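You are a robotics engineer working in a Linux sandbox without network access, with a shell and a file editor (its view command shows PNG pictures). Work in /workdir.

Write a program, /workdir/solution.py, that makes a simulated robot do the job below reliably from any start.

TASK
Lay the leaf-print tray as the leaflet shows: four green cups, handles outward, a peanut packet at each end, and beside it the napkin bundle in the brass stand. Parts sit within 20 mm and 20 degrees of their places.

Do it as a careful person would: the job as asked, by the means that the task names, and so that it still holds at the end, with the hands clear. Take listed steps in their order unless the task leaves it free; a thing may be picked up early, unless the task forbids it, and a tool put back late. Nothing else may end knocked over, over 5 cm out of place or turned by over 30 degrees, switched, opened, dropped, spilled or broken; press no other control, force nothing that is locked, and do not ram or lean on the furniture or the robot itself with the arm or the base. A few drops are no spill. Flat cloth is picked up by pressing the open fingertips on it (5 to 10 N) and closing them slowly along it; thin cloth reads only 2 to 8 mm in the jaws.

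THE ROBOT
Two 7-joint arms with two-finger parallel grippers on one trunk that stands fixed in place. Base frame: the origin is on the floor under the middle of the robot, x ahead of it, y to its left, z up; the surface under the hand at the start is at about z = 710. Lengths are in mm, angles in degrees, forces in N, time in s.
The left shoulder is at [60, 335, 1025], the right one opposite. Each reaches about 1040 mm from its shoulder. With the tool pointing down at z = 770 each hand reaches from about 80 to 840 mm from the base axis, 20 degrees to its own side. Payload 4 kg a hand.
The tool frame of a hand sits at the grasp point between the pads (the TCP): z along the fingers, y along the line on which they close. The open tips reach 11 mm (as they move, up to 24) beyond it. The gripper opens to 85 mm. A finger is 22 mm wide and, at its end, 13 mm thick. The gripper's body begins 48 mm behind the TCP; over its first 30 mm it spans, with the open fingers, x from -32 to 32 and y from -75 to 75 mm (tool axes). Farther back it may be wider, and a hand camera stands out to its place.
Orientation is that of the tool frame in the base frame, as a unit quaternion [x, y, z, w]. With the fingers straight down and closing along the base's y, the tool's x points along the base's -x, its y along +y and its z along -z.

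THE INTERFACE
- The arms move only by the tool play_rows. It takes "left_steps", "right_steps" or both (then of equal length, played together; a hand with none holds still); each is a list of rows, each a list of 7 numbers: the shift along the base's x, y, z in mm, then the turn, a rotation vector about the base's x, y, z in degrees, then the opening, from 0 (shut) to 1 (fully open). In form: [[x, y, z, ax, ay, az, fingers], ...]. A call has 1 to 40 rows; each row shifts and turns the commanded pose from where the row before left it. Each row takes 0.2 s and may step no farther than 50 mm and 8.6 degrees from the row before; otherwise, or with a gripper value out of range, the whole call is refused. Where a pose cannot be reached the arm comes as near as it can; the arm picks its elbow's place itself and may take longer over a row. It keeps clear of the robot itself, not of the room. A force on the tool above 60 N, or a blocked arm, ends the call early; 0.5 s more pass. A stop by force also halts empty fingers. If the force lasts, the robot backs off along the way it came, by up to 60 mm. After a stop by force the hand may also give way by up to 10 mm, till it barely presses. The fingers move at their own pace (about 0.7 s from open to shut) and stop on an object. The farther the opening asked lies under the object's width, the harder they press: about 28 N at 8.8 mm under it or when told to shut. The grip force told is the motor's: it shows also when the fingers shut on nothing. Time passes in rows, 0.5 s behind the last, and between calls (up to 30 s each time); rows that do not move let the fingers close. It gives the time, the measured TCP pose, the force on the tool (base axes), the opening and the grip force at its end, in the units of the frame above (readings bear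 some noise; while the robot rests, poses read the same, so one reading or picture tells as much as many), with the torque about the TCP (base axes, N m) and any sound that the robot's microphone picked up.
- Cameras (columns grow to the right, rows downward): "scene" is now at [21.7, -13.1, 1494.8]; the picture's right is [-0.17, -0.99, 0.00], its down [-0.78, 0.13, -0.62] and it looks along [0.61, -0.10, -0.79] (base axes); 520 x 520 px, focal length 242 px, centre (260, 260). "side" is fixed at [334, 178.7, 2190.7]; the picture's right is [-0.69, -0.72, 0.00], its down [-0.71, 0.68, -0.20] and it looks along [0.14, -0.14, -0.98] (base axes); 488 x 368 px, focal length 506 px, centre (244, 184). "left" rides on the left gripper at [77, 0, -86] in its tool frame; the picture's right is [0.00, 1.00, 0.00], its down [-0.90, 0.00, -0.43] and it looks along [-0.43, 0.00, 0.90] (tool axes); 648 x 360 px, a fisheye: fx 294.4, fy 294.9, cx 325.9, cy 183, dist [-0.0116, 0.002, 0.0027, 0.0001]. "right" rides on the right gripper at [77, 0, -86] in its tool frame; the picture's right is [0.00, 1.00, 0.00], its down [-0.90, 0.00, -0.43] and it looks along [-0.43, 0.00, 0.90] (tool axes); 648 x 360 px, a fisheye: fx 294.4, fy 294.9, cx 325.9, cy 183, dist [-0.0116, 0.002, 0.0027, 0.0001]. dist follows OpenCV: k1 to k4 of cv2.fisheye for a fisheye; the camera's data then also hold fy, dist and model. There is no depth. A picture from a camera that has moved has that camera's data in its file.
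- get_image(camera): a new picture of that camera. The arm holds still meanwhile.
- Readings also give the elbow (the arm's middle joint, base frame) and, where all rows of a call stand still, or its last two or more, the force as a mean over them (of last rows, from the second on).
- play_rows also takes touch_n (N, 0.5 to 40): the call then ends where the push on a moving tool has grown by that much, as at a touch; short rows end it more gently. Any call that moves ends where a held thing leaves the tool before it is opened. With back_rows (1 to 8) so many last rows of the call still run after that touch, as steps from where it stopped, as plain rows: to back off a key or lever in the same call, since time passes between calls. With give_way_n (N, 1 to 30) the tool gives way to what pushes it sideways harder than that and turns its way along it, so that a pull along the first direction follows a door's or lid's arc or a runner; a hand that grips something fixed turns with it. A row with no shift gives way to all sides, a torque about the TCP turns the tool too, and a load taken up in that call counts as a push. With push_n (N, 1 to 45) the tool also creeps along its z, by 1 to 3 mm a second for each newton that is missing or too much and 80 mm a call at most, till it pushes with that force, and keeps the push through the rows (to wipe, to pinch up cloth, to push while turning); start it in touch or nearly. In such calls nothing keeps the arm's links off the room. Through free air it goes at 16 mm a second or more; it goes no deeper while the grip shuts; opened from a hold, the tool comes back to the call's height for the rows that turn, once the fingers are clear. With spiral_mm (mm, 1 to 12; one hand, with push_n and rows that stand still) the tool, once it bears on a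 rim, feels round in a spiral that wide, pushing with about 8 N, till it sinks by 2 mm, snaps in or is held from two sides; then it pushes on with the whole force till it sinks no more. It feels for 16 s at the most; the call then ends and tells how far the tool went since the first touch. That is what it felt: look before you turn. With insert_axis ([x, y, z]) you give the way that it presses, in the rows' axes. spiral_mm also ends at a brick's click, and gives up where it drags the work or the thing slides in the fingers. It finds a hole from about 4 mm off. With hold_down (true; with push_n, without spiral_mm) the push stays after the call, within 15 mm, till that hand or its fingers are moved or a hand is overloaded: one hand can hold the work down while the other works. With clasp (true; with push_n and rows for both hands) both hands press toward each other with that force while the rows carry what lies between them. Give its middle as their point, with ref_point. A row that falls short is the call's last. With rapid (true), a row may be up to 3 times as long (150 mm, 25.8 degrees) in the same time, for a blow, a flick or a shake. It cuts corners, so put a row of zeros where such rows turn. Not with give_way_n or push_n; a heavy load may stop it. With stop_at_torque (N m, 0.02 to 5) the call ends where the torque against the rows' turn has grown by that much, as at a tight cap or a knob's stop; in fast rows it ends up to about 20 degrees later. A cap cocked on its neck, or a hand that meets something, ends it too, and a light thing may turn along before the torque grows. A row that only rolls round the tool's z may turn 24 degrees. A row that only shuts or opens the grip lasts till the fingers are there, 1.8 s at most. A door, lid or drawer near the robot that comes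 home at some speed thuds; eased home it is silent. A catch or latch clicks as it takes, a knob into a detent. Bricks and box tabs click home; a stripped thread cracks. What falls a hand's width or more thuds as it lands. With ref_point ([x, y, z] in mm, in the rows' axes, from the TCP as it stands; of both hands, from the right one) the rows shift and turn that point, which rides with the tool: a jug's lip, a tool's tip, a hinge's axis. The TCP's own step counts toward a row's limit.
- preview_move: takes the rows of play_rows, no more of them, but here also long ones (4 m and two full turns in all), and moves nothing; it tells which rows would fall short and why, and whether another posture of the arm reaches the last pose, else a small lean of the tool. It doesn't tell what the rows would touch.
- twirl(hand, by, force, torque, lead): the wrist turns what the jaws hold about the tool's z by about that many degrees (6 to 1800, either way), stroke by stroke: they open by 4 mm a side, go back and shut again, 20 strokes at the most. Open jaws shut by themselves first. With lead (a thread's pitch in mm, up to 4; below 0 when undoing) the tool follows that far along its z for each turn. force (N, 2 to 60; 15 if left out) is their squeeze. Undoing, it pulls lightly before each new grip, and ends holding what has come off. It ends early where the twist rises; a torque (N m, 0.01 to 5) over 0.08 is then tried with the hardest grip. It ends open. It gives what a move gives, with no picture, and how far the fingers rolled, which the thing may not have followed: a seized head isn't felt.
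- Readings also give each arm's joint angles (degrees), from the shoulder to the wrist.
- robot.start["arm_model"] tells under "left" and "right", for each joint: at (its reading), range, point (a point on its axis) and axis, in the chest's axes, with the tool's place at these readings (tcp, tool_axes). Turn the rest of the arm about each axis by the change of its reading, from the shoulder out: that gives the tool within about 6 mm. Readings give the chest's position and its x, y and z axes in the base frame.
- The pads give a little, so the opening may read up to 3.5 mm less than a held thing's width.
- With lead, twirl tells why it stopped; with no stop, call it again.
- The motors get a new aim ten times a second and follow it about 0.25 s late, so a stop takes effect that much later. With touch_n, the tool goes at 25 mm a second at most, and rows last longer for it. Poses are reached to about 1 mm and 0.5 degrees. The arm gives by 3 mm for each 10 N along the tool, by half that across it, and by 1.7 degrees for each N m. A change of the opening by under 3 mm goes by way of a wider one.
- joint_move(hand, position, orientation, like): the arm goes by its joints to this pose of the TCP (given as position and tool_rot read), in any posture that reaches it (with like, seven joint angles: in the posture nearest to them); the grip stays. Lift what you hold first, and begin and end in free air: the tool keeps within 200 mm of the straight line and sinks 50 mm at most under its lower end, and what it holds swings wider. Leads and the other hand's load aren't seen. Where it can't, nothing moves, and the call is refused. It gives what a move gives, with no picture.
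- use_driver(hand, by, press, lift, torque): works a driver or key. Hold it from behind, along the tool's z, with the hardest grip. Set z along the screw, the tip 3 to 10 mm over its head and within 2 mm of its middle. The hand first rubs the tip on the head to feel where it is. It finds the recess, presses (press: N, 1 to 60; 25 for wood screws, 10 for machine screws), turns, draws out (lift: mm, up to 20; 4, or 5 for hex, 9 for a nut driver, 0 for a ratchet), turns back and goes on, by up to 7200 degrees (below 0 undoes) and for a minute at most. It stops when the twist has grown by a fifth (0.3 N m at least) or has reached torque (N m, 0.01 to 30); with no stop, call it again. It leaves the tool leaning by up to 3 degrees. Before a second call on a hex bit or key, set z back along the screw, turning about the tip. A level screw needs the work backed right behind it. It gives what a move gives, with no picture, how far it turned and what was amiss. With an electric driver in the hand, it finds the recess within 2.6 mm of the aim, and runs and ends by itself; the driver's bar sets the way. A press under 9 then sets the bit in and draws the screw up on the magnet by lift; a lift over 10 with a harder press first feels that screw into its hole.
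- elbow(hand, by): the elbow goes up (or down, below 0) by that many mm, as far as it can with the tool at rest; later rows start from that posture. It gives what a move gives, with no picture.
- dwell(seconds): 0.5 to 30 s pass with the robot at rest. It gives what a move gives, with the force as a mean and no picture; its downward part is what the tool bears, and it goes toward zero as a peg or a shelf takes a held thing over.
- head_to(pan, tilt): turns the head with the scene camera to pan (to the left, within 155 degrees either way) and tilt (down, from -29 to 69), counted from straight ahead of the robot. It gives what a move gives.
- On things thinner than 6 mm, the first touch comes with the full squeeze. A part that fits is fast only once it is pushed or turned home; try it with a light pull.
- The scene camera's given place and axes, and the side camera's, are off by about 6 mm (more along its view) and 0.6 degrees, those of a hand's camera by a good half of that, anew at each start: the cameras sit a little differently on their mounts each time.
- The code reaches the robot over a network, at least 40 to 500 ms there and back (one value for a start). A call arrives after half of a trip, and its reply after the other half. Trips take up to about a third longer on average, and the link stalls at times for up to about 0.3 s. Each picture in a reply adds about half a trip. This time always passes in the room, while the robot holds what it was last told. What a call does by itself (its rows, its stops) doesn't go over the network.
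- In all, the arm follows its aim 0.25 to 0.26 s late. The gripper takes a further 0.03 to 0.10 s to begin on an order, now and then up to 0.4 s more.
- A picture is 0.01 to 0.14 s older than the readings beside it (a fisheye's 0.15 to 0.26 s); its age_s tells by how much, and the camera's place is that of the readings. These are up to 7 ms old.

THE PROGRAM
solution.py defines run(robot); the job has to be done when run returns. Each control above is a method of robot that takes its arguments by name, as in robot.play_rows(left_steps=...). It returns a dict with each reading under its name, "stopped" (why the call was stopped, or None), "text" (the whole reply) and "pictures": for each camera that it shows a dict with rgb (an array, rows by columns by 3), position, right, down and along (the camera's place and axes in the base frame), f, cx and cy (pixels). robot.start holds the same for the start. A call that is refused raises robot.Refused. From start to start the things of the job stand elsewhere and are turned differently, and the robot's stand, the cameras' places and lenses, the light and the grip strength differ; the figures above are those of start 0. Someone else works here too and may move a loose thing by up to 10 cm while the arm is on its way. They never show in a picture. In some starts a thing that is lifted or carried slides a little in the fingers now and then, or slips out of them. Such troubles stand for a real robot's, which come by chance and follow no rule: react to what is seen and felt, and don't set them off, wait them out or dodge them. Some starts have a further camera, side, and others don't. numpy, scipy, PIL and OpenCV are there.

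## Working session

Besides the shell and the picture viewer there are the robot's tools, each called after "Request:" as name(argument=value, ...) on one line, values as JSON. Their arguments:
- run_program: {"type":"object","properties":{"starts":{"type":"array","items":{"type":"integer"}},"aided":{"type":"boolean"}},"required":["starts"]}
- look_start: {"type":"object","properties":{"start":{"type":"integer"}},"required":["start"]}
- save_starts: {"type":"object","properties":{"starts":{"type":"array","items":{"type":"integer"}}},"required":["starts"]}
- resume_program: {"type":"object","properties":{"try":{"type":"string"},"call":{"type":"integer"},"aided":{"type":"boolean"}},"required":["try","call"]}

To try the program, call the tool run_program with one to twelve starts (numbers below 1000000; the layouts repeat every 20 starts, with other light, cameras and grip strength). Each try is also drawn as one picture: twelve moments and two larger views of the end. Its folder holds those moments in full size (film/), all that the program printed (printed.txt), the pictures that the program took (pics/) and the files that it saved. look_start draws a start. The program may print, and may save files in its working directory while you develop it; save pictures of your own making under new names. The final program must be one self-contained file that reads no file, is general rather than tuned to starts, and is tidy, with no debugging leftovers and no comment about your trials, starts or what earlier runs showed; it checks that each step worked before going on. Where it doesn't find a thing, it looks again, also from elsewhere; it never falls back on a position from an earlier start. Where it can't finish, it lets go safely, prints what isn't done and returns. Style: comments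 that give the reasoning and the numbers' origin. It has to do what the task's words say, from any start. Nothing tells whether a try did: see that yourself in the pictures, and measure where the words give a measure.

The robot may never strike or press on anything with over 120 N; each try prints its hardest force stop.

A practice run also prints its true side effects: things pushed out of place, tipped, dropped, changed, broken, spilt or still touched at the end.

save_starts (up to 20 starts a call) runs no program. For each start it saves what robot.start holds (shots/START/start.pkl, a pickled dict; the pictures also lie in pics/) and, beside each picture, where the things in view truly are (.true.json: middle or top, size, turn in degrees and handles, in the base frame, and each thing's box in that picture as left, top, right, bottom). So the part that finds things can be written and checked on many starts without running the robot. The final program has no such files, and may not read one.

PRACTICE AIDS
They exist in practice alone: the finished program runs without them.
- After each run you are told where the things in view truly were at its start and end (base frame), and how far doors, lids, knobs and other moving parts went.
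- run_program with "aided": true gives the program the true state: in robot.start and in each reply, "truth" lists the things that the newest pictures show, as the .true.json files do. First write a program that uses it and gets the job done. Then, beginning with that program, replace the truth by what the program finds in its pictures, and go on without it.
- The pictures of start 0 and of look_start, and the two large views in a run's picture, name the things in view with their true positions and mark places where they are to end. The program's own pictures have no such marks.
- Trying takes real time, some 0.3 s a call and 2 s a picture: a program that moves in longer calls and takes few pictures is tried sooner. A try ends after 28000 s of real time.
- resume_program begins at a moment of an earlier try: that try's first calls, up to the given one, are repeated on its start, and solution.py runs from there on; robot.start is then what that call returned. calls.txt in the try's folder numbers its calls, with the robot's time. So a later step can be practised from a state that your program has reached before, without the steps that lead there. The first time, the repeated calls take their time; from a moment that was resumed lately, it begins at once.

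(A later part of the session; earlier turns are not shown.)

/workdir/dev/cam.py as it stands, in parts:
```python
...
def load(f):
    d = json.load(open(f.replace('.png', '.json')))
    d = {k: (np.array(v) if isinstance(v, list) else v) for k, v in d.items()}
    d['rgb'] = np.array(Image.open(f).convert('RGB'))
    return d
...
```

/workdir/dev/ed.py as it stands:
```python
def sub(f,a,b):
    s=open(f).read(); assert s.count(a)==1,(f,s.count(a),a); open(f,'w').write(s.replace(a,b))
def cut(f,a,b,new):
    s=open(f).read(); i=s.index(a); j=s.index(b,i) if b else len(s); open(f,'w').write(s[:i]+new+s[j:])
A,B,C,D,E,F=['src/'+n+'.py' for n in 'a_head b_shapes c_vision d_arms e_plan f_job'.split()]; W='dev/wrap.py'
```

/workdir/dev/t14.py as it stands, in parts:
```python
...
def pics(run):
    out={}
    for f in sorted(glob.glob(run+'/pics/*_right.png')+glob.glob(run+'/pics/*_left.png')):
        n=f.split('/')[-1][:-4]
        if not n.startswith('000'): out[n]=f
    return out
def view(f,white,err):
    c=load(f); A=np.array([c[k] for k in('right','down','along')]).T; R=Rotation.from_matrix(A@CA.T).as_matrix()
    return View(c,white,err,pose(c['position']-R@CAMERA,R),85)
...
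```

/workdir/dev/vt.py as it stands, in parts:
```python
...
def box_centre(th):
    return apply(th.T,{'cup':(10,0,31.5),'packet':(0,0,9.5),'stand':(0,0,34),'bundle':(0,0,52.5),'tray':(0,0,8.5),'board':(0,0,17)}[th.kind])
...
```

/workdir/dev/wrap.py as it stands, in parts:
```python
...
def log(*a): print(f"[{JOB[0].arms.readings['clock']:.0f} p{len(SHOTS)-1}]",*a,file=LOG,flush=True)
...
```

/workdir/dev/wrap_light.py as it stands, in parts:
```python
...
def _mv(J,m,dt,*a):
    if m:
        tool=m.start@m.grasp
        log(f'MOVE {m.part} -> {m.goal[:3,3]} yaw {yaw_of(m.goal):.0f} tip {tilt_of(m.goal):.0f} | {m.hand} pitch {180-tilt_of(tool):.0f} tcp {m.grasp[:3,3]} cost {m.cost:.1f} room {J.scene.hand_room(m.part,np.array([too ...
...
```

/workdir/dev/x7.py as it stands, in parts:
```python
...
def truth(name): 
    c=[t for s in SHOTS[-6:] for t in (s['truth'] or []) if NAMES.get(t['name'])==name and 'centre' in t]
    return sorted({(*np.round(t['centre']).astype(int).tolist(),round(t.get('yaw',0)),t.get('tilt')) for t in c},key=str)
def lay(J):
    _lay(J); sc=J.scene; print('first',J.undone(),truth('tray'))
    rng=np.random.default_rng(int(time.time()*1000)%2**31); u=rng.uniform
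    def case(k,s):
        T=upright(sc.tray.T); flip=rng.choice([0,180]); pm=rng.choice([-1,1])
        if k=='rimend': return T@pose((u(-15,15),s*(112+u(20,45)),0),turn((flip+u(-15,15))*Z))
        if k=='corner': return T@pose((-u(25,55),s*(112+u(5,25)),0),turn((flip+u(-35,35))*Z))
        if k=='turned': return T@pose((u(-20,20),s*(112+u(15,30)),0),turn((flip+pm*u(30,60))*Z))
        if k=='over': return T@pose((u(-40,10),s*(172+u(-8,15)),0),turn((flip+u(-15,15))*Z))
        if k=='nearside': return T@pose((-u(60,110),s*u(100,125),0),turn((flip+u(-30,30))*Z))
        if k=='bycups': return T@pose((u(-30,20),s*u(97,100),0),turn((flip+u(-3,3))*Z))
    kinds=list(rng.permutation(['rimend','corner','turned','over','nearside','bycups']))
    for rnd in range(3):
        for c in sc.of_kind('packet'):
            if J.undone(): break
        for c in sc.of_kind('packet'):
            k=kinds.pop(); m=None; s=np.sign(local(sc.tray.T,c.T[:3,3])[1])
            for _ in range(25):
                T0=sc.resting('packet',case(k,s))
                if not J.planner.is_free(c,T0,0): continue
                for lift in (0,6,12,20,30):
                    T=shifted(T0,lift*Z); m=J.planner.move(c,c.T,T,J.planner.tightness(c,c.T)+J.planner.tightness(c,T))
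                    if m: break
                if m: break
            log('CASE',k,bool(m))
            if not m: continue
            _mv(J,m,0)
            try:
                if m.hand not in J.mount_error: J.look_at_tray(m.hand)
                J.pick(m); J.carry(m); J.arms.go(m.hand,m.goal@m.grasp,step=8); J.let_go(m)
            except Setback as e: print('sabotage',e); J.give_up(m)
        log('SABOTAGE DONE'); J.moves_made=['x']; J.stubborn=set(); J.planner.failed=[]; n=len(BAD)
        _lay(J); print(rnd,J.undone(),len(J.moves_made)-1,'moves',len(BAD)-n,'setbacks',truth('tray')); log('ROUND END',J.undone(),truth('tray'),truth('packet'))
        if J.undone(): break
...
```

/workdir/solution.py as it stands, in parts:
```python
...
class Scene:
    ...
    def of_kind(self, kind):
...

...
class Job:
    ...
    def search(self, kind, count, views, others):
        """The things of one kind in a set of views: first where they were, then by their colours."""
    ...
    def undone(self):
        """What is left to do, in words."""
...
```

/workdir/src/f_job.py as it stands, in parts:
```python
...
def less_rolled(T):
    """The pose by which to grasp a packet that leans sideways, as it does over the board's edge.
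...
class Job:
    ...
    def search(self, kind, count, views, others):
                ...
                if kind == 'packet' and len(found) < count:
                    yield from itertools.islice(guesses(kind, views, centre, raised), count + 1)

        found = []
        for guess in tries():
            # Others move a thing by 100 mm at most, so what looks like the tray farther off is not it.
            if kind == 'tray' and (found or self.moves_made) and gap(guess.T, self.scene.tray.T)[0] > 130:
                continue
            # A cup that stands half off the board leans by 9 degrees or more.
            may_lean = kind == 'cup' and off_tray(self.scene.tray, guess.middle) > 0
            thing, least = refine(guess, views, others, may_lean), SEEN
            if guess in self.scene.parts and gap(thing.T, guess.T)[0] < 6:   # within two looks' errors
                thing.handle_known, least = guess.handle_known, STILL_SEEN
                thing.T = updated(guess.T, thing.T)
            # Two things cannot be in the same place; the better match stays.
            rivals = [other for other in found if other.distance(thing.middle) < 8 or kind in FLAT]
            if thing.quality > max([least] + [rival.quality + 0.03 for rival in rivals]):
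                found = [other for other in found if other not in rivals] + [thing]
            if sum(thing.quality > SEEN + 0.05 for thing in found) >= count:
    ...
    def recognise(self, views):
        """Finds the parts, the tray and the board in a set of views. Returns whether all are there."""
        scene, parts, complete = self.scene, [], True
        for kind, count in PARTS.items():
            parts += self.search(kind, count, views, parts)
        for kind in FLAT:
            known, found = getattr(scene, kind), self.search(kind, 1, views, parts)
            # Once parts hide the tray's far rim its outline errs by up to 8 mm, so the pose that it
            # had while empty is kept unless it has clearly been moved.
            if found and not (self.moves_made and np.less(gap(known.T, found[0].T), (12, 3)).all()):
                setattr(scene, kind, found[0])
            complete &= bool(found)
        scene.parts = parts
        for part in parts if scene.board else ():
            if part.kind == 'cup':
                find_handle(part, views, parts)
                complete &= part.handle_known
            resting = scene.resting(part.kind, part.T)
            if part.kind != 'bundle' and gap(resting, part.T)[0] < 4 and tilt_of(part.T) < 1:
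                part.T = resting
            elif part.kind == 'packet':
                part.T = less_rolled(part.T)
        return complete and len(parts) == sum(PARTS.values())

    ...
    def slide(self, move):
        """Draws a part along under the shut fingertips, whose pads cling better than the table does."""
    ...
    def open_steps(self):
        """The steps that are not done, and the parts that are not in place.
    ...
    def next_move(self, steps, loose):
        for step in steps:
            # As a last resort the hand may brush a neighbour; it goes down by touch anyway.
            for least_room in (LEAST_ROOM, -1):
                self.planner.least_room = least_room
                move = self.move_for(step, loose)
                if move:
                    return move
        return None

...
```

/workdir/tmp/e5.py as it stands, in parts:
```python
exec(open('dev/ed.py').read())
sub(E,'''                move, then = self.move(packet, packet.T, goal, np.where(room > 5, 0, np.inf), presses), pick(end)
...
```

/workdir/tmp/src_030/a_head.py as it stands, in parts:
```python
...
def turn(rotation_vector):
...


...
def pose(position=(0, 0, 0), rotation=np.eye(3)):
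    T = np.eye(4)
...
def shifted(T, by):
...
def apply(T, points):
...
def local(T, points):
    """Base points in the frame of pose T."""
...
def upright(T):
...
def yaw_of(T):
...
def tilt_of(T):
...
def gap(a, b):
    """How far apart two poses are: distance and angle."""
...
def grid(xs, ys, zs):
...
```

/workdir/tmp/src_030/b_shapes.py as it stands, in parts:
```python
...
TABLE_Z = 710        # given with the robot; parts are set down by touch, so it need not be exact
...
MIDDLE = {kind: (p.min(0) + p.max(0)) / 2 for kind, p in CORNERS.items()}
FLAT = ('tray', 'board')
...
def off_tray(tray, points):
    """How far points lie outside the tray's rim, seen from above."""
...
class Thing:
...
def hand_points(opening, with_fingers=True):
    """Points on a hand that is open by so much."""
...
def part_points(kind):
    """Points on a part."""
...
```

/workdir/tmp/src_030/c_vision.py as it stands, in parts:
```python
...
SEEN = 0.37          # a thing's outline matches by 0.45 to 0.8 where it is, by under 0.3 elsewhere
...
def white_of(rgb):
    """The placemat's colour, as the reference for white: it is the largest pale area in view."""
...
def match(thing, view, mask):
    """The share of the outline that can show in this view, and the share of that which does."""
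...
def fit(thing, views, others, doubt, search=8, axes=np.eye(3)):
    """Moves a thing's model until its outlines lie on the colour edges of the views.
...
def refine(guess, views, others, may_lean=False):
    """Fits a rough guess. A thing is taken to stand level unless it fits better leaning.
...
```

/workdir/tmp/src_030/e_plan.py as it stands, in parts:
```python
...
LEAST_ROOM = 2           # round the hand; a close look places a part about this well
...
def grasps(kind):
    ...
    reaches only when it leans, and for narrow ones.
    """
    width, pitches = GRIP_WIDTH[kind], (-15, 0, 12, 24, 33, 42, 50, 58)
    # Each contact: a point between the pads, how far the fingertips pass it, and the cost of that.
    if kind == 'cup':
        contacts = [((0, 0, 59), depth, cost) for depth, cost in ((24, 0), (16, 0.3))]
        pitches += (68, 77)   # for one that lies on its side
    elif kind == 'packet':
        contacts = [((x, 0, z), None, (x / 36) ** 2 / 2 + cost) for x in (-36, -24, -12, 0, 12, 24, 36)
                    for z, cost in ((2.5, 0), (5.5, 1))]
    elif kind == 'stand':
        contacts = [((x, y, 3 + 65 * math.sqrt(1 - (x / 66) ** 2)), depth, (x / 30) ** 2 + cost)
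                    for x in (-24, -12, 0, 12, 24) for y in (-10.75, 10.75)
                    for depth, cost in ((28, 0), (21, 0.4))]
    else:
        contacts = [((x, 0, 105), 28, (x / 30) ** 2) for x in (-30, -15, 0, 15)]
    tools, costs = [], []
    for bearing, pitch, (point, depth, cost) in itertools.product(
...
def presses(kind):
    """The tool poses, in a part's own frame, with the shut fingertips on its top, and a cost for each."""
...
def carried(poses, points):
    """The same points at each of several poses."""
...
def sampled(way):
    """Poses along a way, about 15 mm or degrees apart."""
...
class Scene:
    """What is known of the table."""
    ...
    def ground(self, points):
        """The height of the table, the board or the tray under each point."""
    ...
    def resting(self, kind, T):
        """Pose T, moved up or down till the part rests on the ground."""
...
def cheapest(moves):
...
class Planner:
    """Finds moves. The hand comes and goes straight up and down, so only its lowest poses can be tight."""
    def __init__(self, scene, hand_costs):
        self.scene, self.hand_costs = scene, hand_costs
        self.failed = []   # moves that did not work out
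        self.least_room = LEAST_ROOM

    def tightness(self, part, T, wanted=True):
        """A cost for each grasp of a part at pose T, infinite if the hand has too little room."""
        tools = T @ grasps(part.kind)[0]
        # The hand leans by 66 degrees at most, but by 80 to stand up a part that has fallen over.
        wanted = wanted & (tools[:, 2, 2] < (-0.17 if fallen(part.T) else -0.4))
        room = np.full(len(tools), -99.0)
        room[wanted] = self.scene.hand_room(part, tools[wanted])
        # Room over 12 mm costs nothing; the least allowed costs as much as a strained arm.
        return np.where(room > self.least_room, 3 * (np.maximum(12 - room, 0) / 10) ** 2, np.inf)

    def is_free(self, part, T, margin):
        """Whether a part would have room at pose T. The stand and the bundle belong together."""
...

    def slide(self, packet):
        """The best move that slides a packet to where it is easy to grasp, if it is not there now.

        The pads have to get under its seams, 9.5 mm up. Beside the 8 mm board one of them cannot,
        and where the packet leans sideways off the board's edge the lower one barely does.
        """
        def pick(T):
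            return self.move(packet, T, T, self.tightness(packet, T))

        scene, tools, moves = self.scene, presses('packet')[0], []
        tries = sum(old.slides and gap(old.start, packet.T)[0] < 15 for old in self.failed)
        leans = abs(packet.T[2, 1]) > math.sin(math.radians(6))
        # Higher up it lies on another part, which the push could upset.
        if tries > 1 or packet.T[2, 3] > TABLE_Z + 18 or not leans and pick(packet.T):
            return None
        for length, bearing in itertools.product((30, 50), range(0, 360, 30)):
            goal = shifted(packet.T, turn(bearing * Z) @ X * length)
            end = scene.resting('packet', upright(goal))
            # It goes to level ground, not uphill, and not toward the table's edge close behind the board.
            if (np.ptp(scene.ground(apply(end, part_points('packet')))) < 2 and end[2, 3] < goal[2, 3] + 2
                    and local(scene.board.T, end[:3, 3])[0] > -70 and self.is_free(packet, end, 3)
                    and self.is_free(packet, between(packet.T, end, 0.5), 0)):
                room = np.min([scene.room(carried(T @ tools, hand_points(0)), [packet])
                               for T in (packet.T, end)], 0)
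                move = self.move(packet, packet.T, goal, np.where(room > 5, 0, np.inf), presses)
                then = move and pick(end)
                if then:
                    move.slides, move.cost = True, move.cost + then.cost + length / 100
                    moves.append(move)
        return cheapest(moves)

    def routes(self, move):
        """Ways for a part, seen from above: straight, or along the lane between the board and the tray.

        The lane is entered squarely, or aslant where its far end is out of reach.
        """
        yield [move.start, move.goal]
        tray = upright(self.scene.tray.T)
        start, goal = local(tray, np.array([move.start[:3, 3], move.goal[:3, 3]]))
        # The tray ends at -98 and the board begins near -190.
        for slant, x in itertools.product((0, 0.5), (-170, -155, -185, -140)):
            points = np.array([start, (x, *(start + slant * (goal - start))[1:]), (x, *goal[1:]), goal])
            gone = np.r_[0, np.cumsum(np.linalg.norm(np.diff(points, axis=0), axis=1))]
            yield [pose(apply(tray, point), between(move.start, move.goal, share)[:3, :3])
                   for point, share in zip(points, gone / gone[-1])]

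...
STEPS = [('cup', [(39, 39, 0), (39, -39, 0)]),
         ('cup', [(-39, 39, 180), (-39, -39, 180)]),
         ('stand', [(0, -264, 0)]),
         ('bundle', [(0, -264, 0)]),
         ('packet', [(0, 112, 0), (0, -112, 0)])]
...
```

```bash
cd /workdir && cat > dev/t20.py <<'E'
exec(open('dev/t14.py').read())
import re
def surveys(run):
    out={}; err=None
    for l in open(run+'/log.txt'):
        m=re.match(r"\[\d+ p(\d+)\] recognise.*?'right': array\((\[.*?\])\)",l)
        if m: err=np.array(eval(m[2])); out[int(m[1])]=[]
        m=re.match(r"\[\d+ p(\d+)\]      (\w+) at \((.*?)\), turned (\S+), leaning (\d+) q\S+ err \[(.*?)\] yaw (\S+) truetilt (\d+)",l)
        if m:
            p=np.array(eval(m[3]),float); t=Thing(m[2],pose(p,turn(float(m[4])*Z))); t.handle_known=True
            t.true=box_centre(t)-np.array(m[6].split(),float); t.truetilt=int(m[8]); t.lean=int(m[5]); out[int(m[1])].append(t)
    return out,err
def cases():
    for run in sorted(glob.glob('runs/031_start*')+glob.glob('runs/030_start*')):
        S,err=surveys(run); P=list(pics(run).values()); white=white_of(load(P[0])['rgb']); seen=set()
        for n,things in S.items():
            for t in things:
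                key=tuple((t.true/4).round())
                if t.kind=='packet' and t.truetilt>2 and key not in seen:
                    seen.add(key); sc=Scene(); sc.parts=[x for x in things if x.kind not in FLAT]
                    sc.tray,sc.board=[next(x for x in things if x.kind==k) for k in FLAT]
                    yield run,n,sc,t,[view(f,white,err) for f in P[n-4:n+1] if 'right' in f]
UNDER=np.r_[grid(np.linspace(-36,36,7),(-17,0,17),(0,)),grid(np.linspace(-57.5,57.5,11),(-27,27),(9.5,)),grid((-57.5,57.5),(-13,0,13),(9.5,)),
            grid(np.linspace(-47,47,9),(-22,22),(4.75,)),grid((-47,47),(-11,0,11),(4.75,))]
def settled(sc,T):
    middle=apply(T,MIDDLE['packet'])
    rots=turn(grid(range(-34,35,2),range(-34,35,2),(0,)))@upright(T)[:3,:3]
    pts=middle+(UNDER-MIDDLE['packet'])@rots.transpose(0,2,1)
    lift=(sc.ground(pts)-pts[...,2]).max(1); i=lift.argmin()
    return pose(middle+lift[i]*Z,rots[i])@pose(-MIDDLE['packet'])
if __name__=='__main__':
  for run,n,sc,t,V in cases():
    others=[p for p in sc.parts if p is not t]
    free=t
    for _ in range(2): free=fit(free,V,others,(10,10,5,12,12,15))
    lev=fit(Thing('packet',upright(t.T)),V,others,(10,10,3,.01,.01,10),5)
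    s0=settled(sc,free.T); s=fit(Thing('packet',s0),V,others,(10,10,.3,.3,.3,10),5); s2=fit(Thing('packet',s0),V,others,(10,10,1.5,3,3,10),5)
    d=lambda x: f'q{x.quality:.2f} dz{x.middle[2]-t.true[2]:+.1f} t{tilt_of(x.T):.0f}'
    print(run[5:],n,local(sc.tray.T,t.true)[:2].round(),f'yaw{yaw_of(t.T):.0f} TRUE t{t.truetilt} | free',d(free),'| lev',d(lev),'| set',d(s),'| set2',d(s2),f'dr{gap(free.T,s.T)[1]:.0f}')
E
python3 dev/t20.py
```

```text
030_start11 67 [-61. -58.] yaw91 TRUE t4 | free q0.66 dz+2.6 t1 | lev q0.66 dz+2.5 t0 | set q0.64 dz+0.7 t4 | set2 q0.66 dz+2.0 t2 dr3
030_start14 7 [-195.  330.] yaw9 TRUE t17 | free q0.58 dz+1.8 t15 | lev q0.41 dz+2.1 t0 | set q0.59 dz+0.7 t14 | set2 q0.58 dz+1.3 t15 dr1
030_start14 89 [-177.  229.] yaw87 TRUE t18 | free q0.65 dz+1.2 t17 | lev q0.41 dz+2.9 t0 | set q0.63 dz-0.0 t14 | set2 q0.66 dz+1.0 t16 dr2
030_start3 21 [-251.  331.] yaw-3 TRUE t19 | free q0.56 dz+1.5 t18 | lev q0.40 dz+6.0 t0 | set q0.53 dz-0.0 t14 | set2 q0.56 dz+1.1 t18 dr4
031_start0 63 [ -21. -201.] yaw-2 TRUE t11 | free q0.55 dz-1.5 t11 | lev q0.44 dz-1.8 t0 | set q0.49 dz-1.4 t4 | set2 q0.55 dz-1.4 t9 dr7
031_start11 65 [-34. 132.] yaw-20 TRUE t8 | free q0.67 dz+0.7 t7 | lev q0.63 dz+3.3 t0 | set q0.65 dz+2.3 t7 | set2 q0.67 dz+1.5 t6 dr4
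031_start11 73 [-34. 127.] yaw-17 TRUE t8 | free q0.67 dz+0.7 t7 | lev q0.64 dz+3.3 t0 | set q0.64 dz+1.3 t6 | set2 q0.68 dz+1.1 t6 dr5
031_start11 98 [-30. 122.] yaw-16 TRUE t8 | free q0.65 dz+0.4 t6 | lev q0.64 dz+2.1 t0 | set q0.65 dz+0.1 t5 | set2 q0.66 dz+0.4 t5 dr2
031_start11 104 [-24. 110.] yaw-16 TRUE t6 | free q0.68 dz+0.8 t5 | lev q0.66 dz+2.3 t0 | set q0.62 dz-1.9 t0 | set2 q0.67 dz+0.0 t4 dr5
031_start14 7 [-194.  332.] yaw9 TRUE t17 | free q0.58 dz+1.0 t15 | lev q0.42 dz+0.7 t0 | set q0.58 dz+0.5 t14 | set2 q0.58 dz+0.8 t15 dr1
031_start14 24 [-193.  331.] yaw9 TRUE t16 | free q0.54 dz+1.3 t14 | lev q0.37 dz+2.0 t0 | set q0.53 dz+0.0 t14 | set2 q0.54 dz+1.0 t14 dr2
031_start14 61 [ -22. -194.] yaw1 TRUE t27 | free q0.45 dz+0.1 t28 | lev q0.34 dz-8.0 t0 | set q0.43 dz+0.1 t22 | set2 q0.46 dz+0.1 t27 dr6
031_start14 88 [ -22. -195.] yaw0 TRUE t23 | free q0.49 dz-0.1 t22 | lev q0.37 dz-7.0 t0 | set q0.49 dz+0.4 t20 | set2 q0.50 dz-0.0 t22 dr2
031_start18 65 [  12. -132.] yaw-45 TRUE t12 | free q0.72 dz-1.5 t13 | lev q0.50 dz+0.9 t0 | set q0.66 dz+1.7 t9 | set2 q0.71 dz-0.5 t12 dr4
031_start18 65 [-44. 129.] yaw-29 TRUE t11 | free q0.71 dz+0.5 t11 | lev q0.63 dz+3.1 t0 | set q0.67 dz+3.0 t10 | set2 q0.69 dz+1.6 t8 dr5
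031_start18 71 [  15. -135.] yaw-44 TRUE t12 | free q0.72 dz-1.0 t13 | lev q0.49 dz+0.8 t0 | set q0.65 dz+2.7 t10 | set2 q0.70 dz+0.0 t12 dr3
031_start18 71 [-43. 123.] yaw-31 TRUE t10 | free q0.68 dz-0.2 t9 | lev q0.62 dz+2.9 t0 | set q0.66 dz+0.7 t7 | set2 q0.67 dz+0.3 t7 dr3
031_start18 90 [-132.  134.] yaw-4 TRUE t13 | free q0.66 dz-1.9 t14 | lev q0.45 dz+1.2 t0 | set q0.60 dz-0.0 t8 | set2 q0.66 dz-1.5 t13 dr6
031_start18 106 [ -20. -189.] yaw-2 TRUE t30 | free q0.49 dz-1.7 t32 | lev q0.33 dz-11.6 t0 | set q0.46 dz-0.1 t32 | set2 q0.48 dz-1.2 t32 dr3
031_start3 59 [-132. -126.] yaw22 TRUE t12 | free q0.59 dz+1.0 t16 | lev q0.44 dz+0.2 t0 | set q0.47 dz+6.8 t13 | set2 q0.58 dz+2.6 t16 dr13
031_start3 76 [-47. 128.] yaw28 TRUE t13 | free q0.67 dz+0.3 t13 | lev q0.57 dz+4.5 t0 | set q0.63 dz+0.7 t10 | set2 q0.67 dz+0.5 t12 dr3
031_start3 101 [-47. 123.] yaw21 TRUE t8 | free q0.67 dz+0.2 t8 | lev q0.55 dz+2.7 t0 | set q0.62 dz+0.9 t5 | set2 q0.66 dz+0.5 t8 dr4
031_start9 77 [-29. 129.] yaw-26 TRUE t10 | free q0.76 dz-4.3 t6 | lev q0.72 dz+1.1 t0 | set q0.76 dz+0.6 t8 | set2 q0.76 dz-0.0 t7 dr3
031_start9 77 [ -29. -191.] yaw-8 TRUE t32 | free q0.60 dz-5.0 t31 | lev q0.35 dz-2.5 t0 | set q0.58 dz-1.5 t32 | set2 q0.59 dz-1.8 t32 dr2
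031_start9 83 [ -32. -192.] yaw0 TRUE t25 | free q0.35 dz+0.2 t35 | lev q0.28 dz-7.5 t0 | set q0.34 dz+1.3 t32 | set2 q0.35 dz+0.2 t34 dr3
031_start9 91 [-23. 137.] yaw-22 TRUE t12 | free q0.74 dz-10.0 t15 | lev q0.55 dz-3.2 t0 | set q0.54 dz+4.0 t15 | set2 q0.58 dz+1.9 t18 dr8
031_start9 146 [  4. 127.] yaw-47 TRUE t10 | free q0.41 dz-0.6 t6 | lev q0.38 dz+2.8 t0 | set q0.37 dz+2.3 t17 | set2 q0.38 dz+1.7 t14 dr11
031_start9 146 [   4. -146.] yaw3 TRUE t12 | free q0.19 dz-5.1 t47 | lev q0.29 dz+3.5 t0 | set q0.16 dz+2.4 t21 | set2 q0.17 dz+2.7 t21 dr68
031_start9 154 [  5. 128.] yaw-45 TRUE t10 | free q0.39 dz-3.8 t22 | lev q0.39 dz+2.3 t0 | set q0.39 dz+3.4 t18 | set2 q0.39 dz+3.3 t20 dr3
031_start9 215 [  1. 120.] yaw-48 TRUE t8 | free q0.66 dz+0.6 t7 | lev q0.62 dz+3.3 t0 | set q0.62 dz+2.3 t8 | set2 q0.66 dz+1.9 t6 dr5
```

```bash
cd /workdir && cat > dev/t21.py <<'E'
src=open('dev/t20.py').read().split("if __name__")[0].replace("t.truetilt>2 and key not in seen","t.truetilt<=2 and (key not in seen or n%3==0)").replace("+glob.glob('runs/030_start*')","+glob.glob('runs/030_start*')+glob.glob('runs/027_start*')")
exec(src)
N=0
for run,n,sc,t,V in cases():
    if len(V)<5: continue
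    others=[p for p in sc.parts if p is not t]; N+=1
    r=refine(t,V,others,True); r0=refine(t,V,others,False)
    if tilt_of(r.T)>1 and r.quality>SEEN: print(run[5:],n,local(sc.tray.T,t.true)[:2].round(),f'true {t.truetilt} t{tilt_of(r.T):.0f} q{r.quality:.2f} vs {r0.quality:.2f} t{tilt_of(r0.T):.0f} dz{r.middle[2]-t.true[2]:+.1f}')
print(N)
E
time python3 dev/t21.py
```

```text
Traceback (most recent call last):
  File "/workdir/dev/t21.py", line 4, in <module>
    for run,n,sc,t,V in cases():
                        ~~~~~^^
  File "<string>", line 15, in cases
IndexError: list index out of range

real	0m0.469s
user	0m0.610s
sys	0m0.048s
```

```bash
cd /workdir && sed -i "s/+glob.glob('runs\/027_start\*')//" dev/t21.py && time python3 dev/t21.py
```

```text
031_start9 30 [-198.  319.] true 0 t6 q0.56 vs 0.56 t6 dz+2.2
031_start9 30 [-297.  206.] true 0 t8 q0.42 vs 0.37 t0 dz+3.7
031_start9 114 [ -75. -192.] true 2 t5 q0.56 vs 0.54 t0 dz+2.5
123
real	1m0.062s
user	0m59.847s
sys	0m0.164s
```

```bash
cd /workdir && for s in 11 14 3 18 0 9; do echo == $s; grep "     tray" runs/031_start$s/log.txt | sed 's/  */ /g; s/, turned/ t/; s/, leaning 0//; s/truetilt 0//' | awk '{k=$5 $6 $7 $12 $13 $14 $15; if(k!=p)print; p=k}' | head -8; done
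```

```text
== 11
[54 p7] tray at (760, -172, 711) t 1 q0.50 err [-1.7 0.2 0.7] yaw 0 
[275 p27] tray at (760, -172, 711) t 1 q0.50 err [-3.7 -0.8 -0.3] yaw 0 
[653 p65] tray at (764, -176, 708) t 2 q0.53 err [-0.1 -5.4 -2.3] yaw 1 
[722 p73] tray at (767, -163, 713) t 3 q0.54 err [-1.9 0.8 1.1] yaw 0 
[943 p98] tray at (767, -163, 713) t 3 q0.54 err [-3.9 3.8 2.1] yaw 0 
[999 p104] tray at (767, -163, 713) t 3 q0.54 err [-9.9 8.8 2.1] yaw -1 
[1392 p156] tray at (767, -163, 713) t 3 q0.54 err [-9.9 8.8 1.1] yaw -1 
== 14
[59 p7] tray at (862, -119, 710) t 1 q0.47 err [ 0.3 3. -1.7] yaw 0 
[249 p24] tray at (862, -119, 710) t 1 q0.47 err [-3.7 3. -1.7] yaw -1 
[639 p61] tray at (873, -116, 705) t 3 q0.46 err [ 6.9 6.4 -5.7] yaw 1 
[702 p69] tray at (873, -116, 705) t 3 q0.46 err [ 5.9 5.4 -6.7] yaw 2 
[812 p80] tray at (873, -116, 705) t 3 q0.46 err [ 5.9 5.4 -5.7] yaw 2 
[977 p98] tray at (873, -116, 705) t 3 q0.46 err [ 5.9 -5.6 -6.7] yaw 2 
[1118 p113] tray at (873, -116, 705) t 3 q0.46 err [ 2.9 -5.6 -6.7] yaw 2 
[1234 p123] tray at (873, -116, 705) t 3 q0.46 err [ 3.9 -3.6 -6.7] yaw 2 
== 3
[55 p7] tray at (811, -172, 710) t 1 q0.47 err [-0.9 -0.1 -0.5] yaw 0 
[233 p24] tray at (811, -172, 710) t 1 q0.47 err [-3.9 -1.1 -0.5] yaw 0 
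[483 p51] tray at (811, -172, 710) t 1 q0.47 err [-3.9 -1.1 -1.5] yaw 0 
[576 p59] tray at (815, -170, 710) t 1 q0.43 err [-0. -0.4 -1.8] yaw -0 
[639 p67] tray at (815, -170, 710) t 1 q0.43 err [-0. -0.4 -0.8] yaw -0 
[734 p76] tray at (817, -178, 706) t 2 q0.54 err [ 1.9 -8.1 -4.4] yaw 1 
[947 p101] tray at (817, -178, 706) t 2 q0.54 err [ 1.9 -7.1 -4.4] yaw 0 
== 18
[56 p7] tray at (761, -72, 709) t 1 q0.51 err [-0.9 -0.4 -2.1] yaw 0 
[234 p24] tray at (761, -72, 709) t 1 q0.51 err [-4.9 -1.4 -2.1] yaw -1 
[512 p55] tray at (761, -72, 709) t 1 q0.51 err [-4.9 -1.4 -1.1] yaw -1 
[622 p65] tray at (765, -72, 710) t 1 q0.47 err [-0.7 -1. -0.8] yaw -1 
[669 p71] tray at (765, -72, 710) t 1 q0.47 err [-2.7 3. -1.8] yaw -1 
[774 p82] tray at (765, -72, 710) t 1 q0.47 err [-3.7 3. -1.8] yaw -1 
[849 p90] tray at (770, -74, 707) t 1 q0.51 err [ 0.6 0.7 -3.1] yaw -1 
[1045 p106] tray at (770, -74, 707) t 1 q0.50 err [ 0.8 1.3 -4.5] yaw -1 
== 0
[53 p7] tray at (763, -171, 710) t 1 q0.49 err [ 1. 1.4 -0.5] yaw -1 
[233 p24] tray at (763, -171, 710) t 1 q0.49 err [-0. 1.4 -1.5] yaw -1 
[616 p63] tray at (765, -170, 709) t 1 q0.51 err [ 1.8 1.5 -2.3] yaw -1 
== 9
[55 p7] tray at (711, -69, 709) t 1 q0.47 err [-0.6 2.6 -2.2] yaw -1 
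[185 p19] tray at (711, -69, 709) t 1 q0.47 err [-0.6 2.6 -1.2] yaw -1 
[281 p30] tray at (711, -69, 709) t 1 q0.47 err [-2.6 2.6 -2.2] yaw -1 
[462 p52] tray at (711, -69, 709) t 1 q0.47 err [-2.6 2.6 -1.2] yaw -1 
[565 p63] tray at (711, -69, 709) t 1 q0.47 err [-2.6 2.6 -2.2] yaw -1 
[695 p77] tray at (715, -68, 708) t 1 q0.49 err [ 0.6 4.4 -3. ] yaw -0 
[740 p83] tray at (715, -68, 708) t 1 q0.49 err [ 0.6 3.4 -4. ] yaw -0 
[828 p91] tray at (720, -85, 711) t 2 q0.47 err [-0.3 2.2 0.3] yaw 0 
```

```bash
cd /workdir && cat > dev/t22.py <<'E'
exec(open('dev/t20.py').read().split("if __name__")[0])
import multiprocessing as mp
def work(run):
    S,err=surveys(run); PP=pics(run); P=list(PP.values()); white=white_of(load(P[0])['rgb']); out=[]; last=None
    for n,things in S.items():
        tr=next(x for x in things if x.kind=='tray'); parts=[x for x in things if x.kind not in FLAT]
        if n-4<0 or n>=len(P) or any('left' in f for f in P[n-4:n+1]): continue
        V=[view(f,white,err) for f in P[n-4:n+1]]; res=[]
        for zd,z in ((None,None),(.02,710),(.02,711)):
            g=Thing('tray',tr.T.copy())
            if zd is None: g.T[2,3]=710; r=refine(g,V,parts)
            else:
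                g.T[2,3]=z; r=fit(fit(g,V,parts,(30,30,zd,.01,.01,8),20),V,parts,(10,10,zd,.01,.01,10))
            res.append([*(box_centre(r)-tr.true),r.quality])
        out.append((run[5:],n,sum(off_tray(tr,p.middle)<0 for p in parts),np.array(res)))
    return out
with mp.Pool(6) as p: R=sum(p.map(work,sorted(glob.glob('runs/031_start*'))),[])
for run in sorted({r[0] for r in R}):
  for full in (0,1):
    a=np.array([r[3] for r in R if r[0]==run and (r[2]>0)==full])
    if len(a): print(run,full,len(a),' | '.join(f'{a[:,k,:3].mean(0)} max {np.linalg.norm(a[:,k,:2],axis=1).max():.1f} q{a[:,k,3].mean():.2f}' for k in range(3)))
E
nproc; time python3 dev/t22.py
```

```text
2
031_start0 0 1 [ 1.6  2.5 -1.4] max 3.0 q0.47 | [ 1.4  2.4 -0.5] max 2.8 q0.47 | [1.2 2.3 0.5] max 2.6 q0.47
031_start0 1 9 [ 1.2  0.8 -0.6] max 1.7 q0.48 | [ 1.3  0.9 -1.4] max 1.9 q0.48 | [ 1.2  0.7 -0.4] max 1.7 q0.48
031_start11 0 1 [-1.   1.1  0. ] max 1.5 q0.47 | [-0.9  1.2 -0.3] max 1.5 q0.47 | [-1.1  0.9  0.7] max 1.4 q0.47
031_start11 1 21 [-1.2  0.   1.1] max 1.7 q0.53 | [-0.8  0.2 -1.3] max 1.3 q0.50 | [-1.   0.1 -0.3] max 1.5 q0.52
031_start14 0 1 [ 1.   4.  -2.9] max 4.1 q0.46 | [ 0.7  4.  -1.7] max 4.1 q0.46 | [ 0.5  3.9 -0.7] max 3.9 q0.46
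031_start14 1 15 [0.6 3.  0.1] max 3.6 q0.48 | [ 0.7  3.1 -1.4] max 3.9 q0.47 | [ 0.6  3.  -0.4] max 3.7 q0.48
031_start18 0 1 [-0.2  0.  -2.8] max 0.2 q0.49 | [-0.7 -0.1 -1.1] max 0.8 q0.49 | [-1.  -0.2 -0.1] max 1.0 q0.49
031_start18 1 15 [-0.9 -0.5 -0.2] max 1.9 q0.52 | [-0.8 -0.5 -0.8] max 1.6 q0.52 | [-1.  -0.6  0.2] max 1.8 q0.52
031_start3 0 1 [-0.3  0.6 -1.5] max 0.7 q0.45 | [-0.6  0.6 -0.5] max 0.8 q0.45 | [-1.   0.4  0.5] max 1.0 q0.45
031_start3 1 14 [-0.4 -0.6  0.8] max 1.4 q0.49 | [-0.2 -0.5 -0.6] max 1.1 q0.47 | [-0.3 -0.6  0.4] max 1.4 q0.49
031_start9 0 1 [ 0.3  2.8 -2.9] max 2.8 q0.44 | [-0.3  2.8 -1.2] max 2.8 q0.44 | [-0.6  2.9 -0.2] max 2.9 q0.44
031_start9 1 15 [-0.6  1.9  0.5] max 21.8 q0.44 | [-0.6  2.1 -1.1] max 21.7 q0.42 | [-0.6  2.  -0.1] max 21.9 q0.43
real	0m20.551s
user	0m38.095s
sys	0m0.754s
```

```bash
cd /workdir && cat > dev/t23.py <<'E'
exec(open('dev/t20.py').read().split("if __name__")[0])
import multiprocessing as mp
def surveys(run):
    out={}; err=None
    for l in open(run+'/log.txt'):
        m=re.match(r"\[\d+ p(\d+)\] recognise.*?'right': array\((\[.*?\])\)",l)
        if m: err=np.array(eval(m[2])); out[int(m[1])]=[]
        m=re.match(r"\[\d+ p(\d+)\]      (\w+) at \((.*?)\), turned (\S+), leaning (\d+)",l)
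        if m: out[int(m[1])].append(Thing(m[2],pose(np.array(eval(m[3]),float),turn(float(m[4])*Z))))
    return out,err
def work(run):
    S,err=surveys(run); PP=pics(run); P=list(PP.values()); white=white_of(load(P[0])['rgb']); out=[]
    for n,things in S.items():
        tr=next(x for x in things if x.kind=='tray'); parts=[x for x in things if x.kind not in FLAT]
        if n-4<0 or n>=len(P) or any('left' in f for f in P[n-4:n+1]) or not any(off_tray(tr,p.middle)<0 for p in parts): continue
        V=[view(f,white,err) for f in P[n-4:n+1]]; res=[]
        for zd,z in ((None,None),(.02,711)):
            g=Thing('tray',tr.T.copy())
            if zd is None: r=refine(g,V,parts)
            else:
                g.T[2,3]=z; r=fit(fit(g,V,parts,(30,30,zd,.01,.01,8),20),V,parts,(10,10,zd,.01,.01,10))
            res.append([*(r.T[:3,3]-tr.T[:3,3]),r.quality])
        out.append(res)
    a=np.array(out)
    return f'{run[5:]} {tr.T[:3,3]} n{len(a)} '+' | '.join(f'{a[:,k,:3].mean(0)} max {np.linalg.norm(a[:,k,:2],axis=1).max():.1f}' for k in range(2)) if len(a) else run
runs=[r for r in sorted(glob.glob('runs/029_start*')+glob.glob('runs/023_start*')) if glob.glob(r+'/log.txt')]
with mp.Pool(2) as p: print('\n'.join(p.map(work,runs)))
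E
time python3 dev/t23.py
```

```text
multiprocessing.pool.RemoteTraceback: 
"""
Traceback (most recent call last):
  File "/workdir/dev/t23.py", line 12, in work
    S,err=surveys(run); PP=pics(run); P=list(PP.values()); white=white_of(load(P[0])['rgb']); out=[]
                                                                               ~^^^
IndexError: list index out of range
"""

The above exception was the direct cause of the following exception:

Traceback (most recent call last):
  File "/workdir/dev/t23.py", line 27, in <module>
    with mp.Pool(2) as p: print('\n'.join(p.map(work,runs)))
                                          ~~~~~^^^^^^^^^^^
IndexError: list index out of range

real	0m10.751s
user	0m17.425s
sys	0m0.444s
```

```bash
cd /workdir && df -h . | tail -1; for r in runs/02[89]_*; do echo -n "$(ls $r/pics 2>/dev/null | wc -l) "; done; echo; sed -i "s/023_start/028_start/; s/if glob.glob(r+'\/log.txt')\]/if glob.glob(r+'\/log.txt') and pics(r)]/" dev/t23.py && time python3 dev/t23.py
```

```text
/dev/vda        252G  4.0G   78G   5% /
112 170 118 124 112 126 112 112 144 126 120 114 120 112 120 112 132 126 126 124 166 126 178 174 
028_start4003 [ 813. -171.  711.] n4 [2.3 0.  1.1] max 2.6 | [2.5 0.1 0. ] max 2.7
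028_start4005 [910. -71. 711.] n7 [4.5 0.9 1.2] max 5.1 | [4.8 0.9 0. ] max 5.3
028_start4008 [ 861. -122.  711.] n4 [ 1.6 -0.4  0.8] max 1.9 | [ 1.7 -0.4  0. ] max 2.0
028_start4009 [712. -72. 711.] n5 [ 1.6 -0.3  0.7] max 1.8 | [ 1.7 -0.3  0. ] max 2.0
028_start4012 [ 762. -170.  710.] n4 [ 1.4 -0.   1.6] max 1.6 | [1.5 0.  1. ] max 1.7
028_start4013 [912. -20. 709.] n4 [ 6.4 -0.7  1.2] max 6.6 | [ 6.3 -0.7  2. ] max 6.5
028_start4014 [ 860. -121.  708.] n4 [4.  0.2 1.1] max 4.3 | [3.9 0.1 3. ] max 4.1
028_start4015 [860. -70. 709.] n4 [3.6 0.8 2.1] max 3.8 | [3.6 0.8 2. ] max 3.8
028_start4016 [ 911. -119.  709.] n5 [4.5 0.7 2.1] max 4.7 | [4.5 0.7 2. ] max 4.6
028_start4017 [861. -72. 709.] n4 [ 2.6 -0.8  1.6] max 2.8 | [ 2.6 -0.8  2. ] max 2.8
028_start4018 [761. -71. 710.] n4 [1.6 1.3 1.7] max 2.3 | [1.7 1.4 1. ] max 2.5
028_start4019 [ 862. -171.  710.] n4 [3.  1.  1.3] max 3.2 | [3. 1. 1.] max 3.3
029_start5000 [ 761. -172.  710.] n4 [2.5 0.2 1. ] max 2.6 | [2.5 0.2 1. ] max 2.6
029_start5001 [ 711. -171.  712.] n4 [ 1.5 -0.2  0.7] max 1.7 | [ 1.7 -0.1 -1. ] max 1.8
029_start5002 [812. -69. 709.] n4 [2.7 0.8 1.7] max 2.9 | [2.7 0.8 2. ] max 2.9
029_start5004 [ 762. -219.  711.] n4 [ 2.8 -0.5  1.3] max 2.9 | [ 3.  -0.5  0. ] max 3.0
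029_start5005 [912. -72. 710.] n4 [ 4.3 -0.1  1.8] max 4.3 | [ 4.4 -0.1  1. ] max 4.5
029_start5006 [ 913. -122.  709.] n4 [ 4.2 -0.1  2.3] max 4.3 | [ 4.3 -0.1  2. ] max 4.4
029_start5007 [ 761. -170.  710.] n4 [3.3 0.9 0.6] max 3.5 | [3.3 1.  1. ] max 3.6
029_start5010 [ 762. -119.  710.] n5 [ 1.7 -0.8  0.7] max 2.2 | [ 1.7 -0.8  1. ] max 2.2
029_start5011 [ 761. -171.  711.] n9 [ 1.3 -0.8  0.8] max 1.9 | [ 1.5 -0.7  0. ] max 2.1
029_start5013 [913. -20. 710.] n4 [ 2.3 -0.5  1.6] max 2.5 | [ 2.4 -0.5  1. ] max 2.6
029_start5016 [ 913. -121.  709.] n8 [5.5 3.5 1.9] max 7.3 | [5.5 3.5 2. ] max 7.3
029_start5017 [863. -71. 710.] n8 [2.5 0.1 1.5] max 2.9 | [2.6 0.1 1. ] max 3.0
real	0m18.478s
user	0m34.779s
sys	0m0.826s
```

```bash
cd /workdir && grep -H "     tray.*err" runs/0[012]*/log.txt | sed 's/runs\///; s/\/log.txt:/ /; s/  */ /g; s/, turned/ t/; s/, leaning 0//; s/truetilt 0//' | python3 -c "
import sys,re,numpy as np
last=None;n=0
for l in sys.stdin:
    e=np.array(re.search(r'err \[(.*?)\]',l)[1].split(),float); k=(l.split()[0],re.search(r'at \(.*?\)',l)[0])
    if k!=last and np.hypot(*e[:2])>3.5: print(l.strip()[:110])
    n+=k!=last
    last=k
print(n)
" | tail -40; grep -n "8 mm" -r dev/*.py runs/01[0-9]_start*/solution.py 2>/dev/null | grep -i "far rim" | cut -d: -f1 | head -3
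```

```text
027_start213 [448 p49] tray at (1144, 67, 702) t 1 q0.51 err [231.2 89.5 -9. ] yaw -0
154
```

```bash
cd /workdir && python3 - <<'E'
exec(open('dev/ed.py').read())
cut(F,"        for kind in FLAT:\n            known, found","        scene.parts = parts","""        for kind in FLAT:
            found = self.search(kind, 1, views, parts)
            if found:
                setattr(scene, kind, found[0])
            complete &= bool(found)
""")
cut(F,"            # A cup that stands half off","            thing, least","""            # A cup that stands half off the board, or a packet on the tray's rim, leans by some 9 degrees.
            outside = off_tray(self.scene.tray, guess.middle)
            may_lean = kind == 'cup' and outside > 0 or kind == 'packet' and outside < 60
""")
sub(E,"for x in (-36, -24, -12, 0, 12, 24, 36)\n","for x in range(-48, 49, 12)\n")
cut(E,"    def slide(self, packet):","    def routes(self",'''    def slide(self, packet):
        """The best move that slides a packet to where it is easy to grasp, if it is not there now.

        The pads have to get under its seams, 9.5 mm up. Beside the 8 mm board one of them cannot,
        and where the packet leans sideways off the board's edge the lower one barely does.
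        """
        def pick(T):
            return self.move(packet, T, T, self.tightness(packet, T))

        scene, tools, moves = self.scene, presses('packet')[0], []
        failed = [old.slides for old in self.failed if gap(old.start, packet.T)[0] < 15]
        on_tray = off_tray(scene.tray, packet.middle) < 0
        leans = abs(packet.T[2, 1]) > math.sin(math.radians(6)) and not on_tray
        if failed.count(False) < 2 and not leans and pick(packet.T):
            return None
        # Higher up it lies on another part, which the push could upset. The tray is dragged along by
        # half the way, so there a slide is the last resort.
        if (failed.count(True) > 1 or packet.middle[2] > TABLE_Z + 28
                or on_tray and not self.last_resort and not failed):
            return None
        for length, bearing in itertools.product((15, 30) if on_tray else (30, 50, 80, 120), range(0, 360, 30)):
            goal = shifted(packet.T, turn(bearing * Z) @ X * length)
            end = scene.resting('packet', upright(goal))
            way = sampled([packet.T, end])
            # It goes to level ground, not uphill, and not toward the table's edge close behind the board.
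            if (np.ptp(scene.ground(apply(end, part_points('packet')))) < 2 and end[2, 3] < goal[2, 3] + 2
                    and local(scene.board.T, end[:3, 3])[0] > -70 and self.is_free(packet, end, 3)
                    and all(self.is_free(packet, T, 0) for T in way[1:])):
                room = np.min([scene.room(carried(T @ tools, hand_points(0)), [packet]) for T in way], 0)
                move = self.move(packet, packet.T, goal, np.where(room > 5, 0, np.inf), presses)
                then = move and pick(end)
                if then:
                    move.slides, move.cost = True, move.cost + then.cost + length / 50
                    moves.append(move)
        return cheapest(moves)

''')
sub(E,"        self.least_room = LEAST_ROOM\n","        self.last_resort = False\n")
sub(E,"""        # Room over 12 mm costs nothing; the least allowed costs as much as a strained arm.
        return np.where(room > self.least_room, 3""","""        # As a last resort the hand may brush a neighbour; it goes down by touch anyway.
        enough = room > (-1 if self.last_resort else LEAST_ROOM)
        # Room over 12 mm costs nothing; the least allowed costs as much as a strained arm.
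        return np.where(enough, 3""")
cut(F,"            # As a last resort the hand may brush","                move = self.move_for","""            for last_resort in (False, True):
                self.planner.last_resort = last_resort
""")
E
cat > dev/t24.py <<'E'
exec(open('dev/t20.py').read().split("if __name__")[0])
import multiprocessing as mp
del STEPS[:-1]
C=[]
for run,n,sc,t,V in cases():
    if 'start9' in run and n>80: continue
    others=[p for p in sc.parts if p is not t]
    r=refine(t,V,others,True); t.T=r.T
    sc.tray.T[:2,3]=sc.tray.true[:2]
    C.append((run,n,sc,t))
def work(c):
    run,n,sc,t=c; out=f'{run[5:]} {n} {local(sc.tray.T,t.true)[:2].round()} yaw{yaw_of(t.T):.0f} t{tilt_of(t.T):.0f} roll{math.degrees(math.asin(t.T[2,1])):.0f}'
    T0=t.T
    for lr in (0,1):
        t.T=less_rolled(T0) if lr else T0
        if lr and gap(t.T,T0)[1]<.5: break
        J=Job.__new__(Job); J.scene=sc; J.planner=Planner(sc,{'right':0,'left':1}); J.moves_made=['x']; J.stubborn=set()
        steps,loose=J.open_steps(); t0=time.time()
        m=J.next_move([(k,p,[]) for k,p,_ in steps],[t])
        out+=' || '+('none' if not m else f"{'SLIDE' if m.slides else 'pick'} LR{int(J.planner.last_resort)} {(m.goal[:2,3]-m.start[:2,3]).round()} {m.hand[0]} tcp{m.grasp[:3,3].round()} c{m.cost:.1f}")+f' {time.time()-t0:.0f}s'
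    return out
with mp.Pool(2) as p: print('\n'.join(p.map(work,C)))
E
time python3 dev/t24.py
```

```text
030_start11 67 [-63. -57.] yaw91 t0 roll0 || SLIDE LR1 [30.  0.] r tcp[-0. -4. 45.] c1.6 15s
030_start14 7 [-194.  333.] yaw9 t15 roll-15 || SLIDE LR0 [15. 26.] r tcp[-7. -7. 44.] c1.6 6s || SLIDE LR0 [15. 26.] r tcp[-7. -7. 44.] c1.6 6s
030_start14 89 [-177.  231.] yaw87 t17 roll17 || SLIDE LR0 [-43.  25.] r tcp[ 0.  9. 44.] c1.9 6s || SLIDE LR0 [ 43. -25.] r tcp[ 0.  9. 44.] c2.2 5s
030_start3 21 [-252.  330.] yaw-3 t18 roll-18 || SLIDE LR0 [-25. -43.] r tcp[-0. -3. 45.] c1.4 7s || SLIDE LR0 [  0. -50.] r tcp[ 3.  3. 45.] c1.2 8s
031_start0 63 [ -20. -199.] yaw-2 t11 roll10 || pick LR0 [18. 86.] r tcp[-59.   0.  26.] c6.5 16s
031_start11 65 [-34. 127.] yaw-19 t7 roll5 || pick LR0 [ 37. -12.] r tcp[-34.   0.  29.] c3.9 2s
031_start11 73 [-35. 128.] yaw-17 t7 roll5 || pick LR0 [ 39. -12.] r tcp[-14.   0.  29.] c4.0 2s
031_start11 98 [-34. 126.] yaw-15 t6 roll5 || pick LR0 [ 38. -11.] r tcp[-34.   0.  29.] c4.2 2s
031_start11 104 [-33. 120.] yaw-15 t5 roll4 || pick LR0 [36. -5.] r tcp[-22.   0.  29.] c3.6 3s
031_start14 7 [-194.  335.] yaw9 t15 roll-15 || SLIDE LR0 [15. 26.] r tcp[-7. -7. 44.] c1.6 5s || SLIDE LR0 [15. 26.] r tcp[-7. -7. 44.] c1.6 6s
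031_start14 24 [-197.  334.] yaw9 t14 roll-14 || SLIDE LR0 [15. 26.] r tcp[-7. -7. 44.] c1.6 7s || SLIDE LR0 [15. 26.] r tcp[-7. -7. 44.] c1.6 7s
031_start14 61 [ -15. -187.] yaw1 t28 roll28 || SLIDE LR0 [-43. -25.] r tcp[-7.  7. 44.] c2.6 1s || pick LR0 [11. 73.] r tcp[-59.   0.  26.] c4.6 18s
031_start14 88 [ -16. -190.] yaw-0 t22 roll22 || none 35s || pick LR0 [12. 75.] r tcp[-47.   0.  23.] c2.9 3s
031_start18 65 [  11. -133.] yaw-45 t13 roll-0 || pick LR0 [-9. 19.] r tcp[31.  0. 28.] c3.8 3s
031_start18 65 [-44. 128.] yaw-27 t11 roll5 || pick LR0 [ 47. -14.] l tcp[ 2.  0. 26.] c3.3 3s
031_start18 71 [  12. -132.] yaw-44 t13 roll0 || pick LR0 [-12.  17.] r tcp[38.  0. 26.] c3.5 2s
031_start18 71 [-46. 126.] yaw-29 t9 roll3 || pick LR0 [ 50. -12.] l tcp[ 2.  0. 26.] c2.5 2s
031_start18 90 [-132.  135.] yaw-4 t14 roll1 || pick LR0 [135. -17.] r tcp[ 7.  0. 25.] c2.5 2s
031_start18 106 [ -19. -188.] yaw-2 t32 roll32 || none 32s || SLIDE LR0 [-26. -15.] r tcp[-7.  7. 44.] c2.9 1s
031_start3 59 [-132. -127.] yaw22 t16 roll-4 || pick LR0 [134.  17.] r tcp[ 3.  0. 24.] c3.3 4s
031_start3 76 [-46. 120.] yaw29 t13 roll12 || none 24s || pick LR0 [-194.  140.] r tcp[26.  0. 29.] c8.2 7s
031_start3 101 [-45. 116.] yaw21 t8 roll6 || pick LR1 [46.  1.] r tcp[34.  0. 29.] c8.7 34s
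031_start9 77 [-28. 133.] yaw-27 t6 roll6 || pick LR0 [ 29. -22.] r tcp[-38.   0.  29.] c7.5 15s
031_start9 77 [ -29. -187.] yaw-8 t31 roll31 || SLIDE LR0 [-120.    0.] r tcp[ 0.  3. 45.] c2.8 0s || SLIDE LR0 [-120.    0.] r tcp[ 0.  3. 45.] c2.9 1s
real	2m39.637s
user	5m6.466s
sys	0m3.060s
```

```bash
cd /workdir && python3 - <<'E'
exec(open('dev/ed.py').read())
X='dev/x7.py'
sub(X,"for lift in (0,6,12,20,30):","for lift in (12,20,30,45):")
sub(X,"        for c in sc.of_kind('packet'):\n            if J.undone(): break\n","")
sub(X,"print('first',J.undone(),truth('tray'))","print('first',J.undone(),truth('tray')); J.find_tray=lambda: sc.tray")
sub(X,"T@pose((-u(25,55),s*(112+u(5,25)),0),turn((flip+u(-35,35))*Z))","T@pose((-u(25,75),s*(112+u(-5,18)),0),turn((flip+u(-25,25))*Z))")
sub(X,"['rimend','corner','turned','over','nearside','bycups']","['rimend','corner','corner',rng.choice(['over','turned']),'nearside','bycups']")
sub(X,"            _mv(J,m,0)\n","")
E
cat src/*.py dev/wrap_light.py dev/x7.py > solution.py && python3 -c "import solution" && rm -f log.txt
```

```text
(no output)
```

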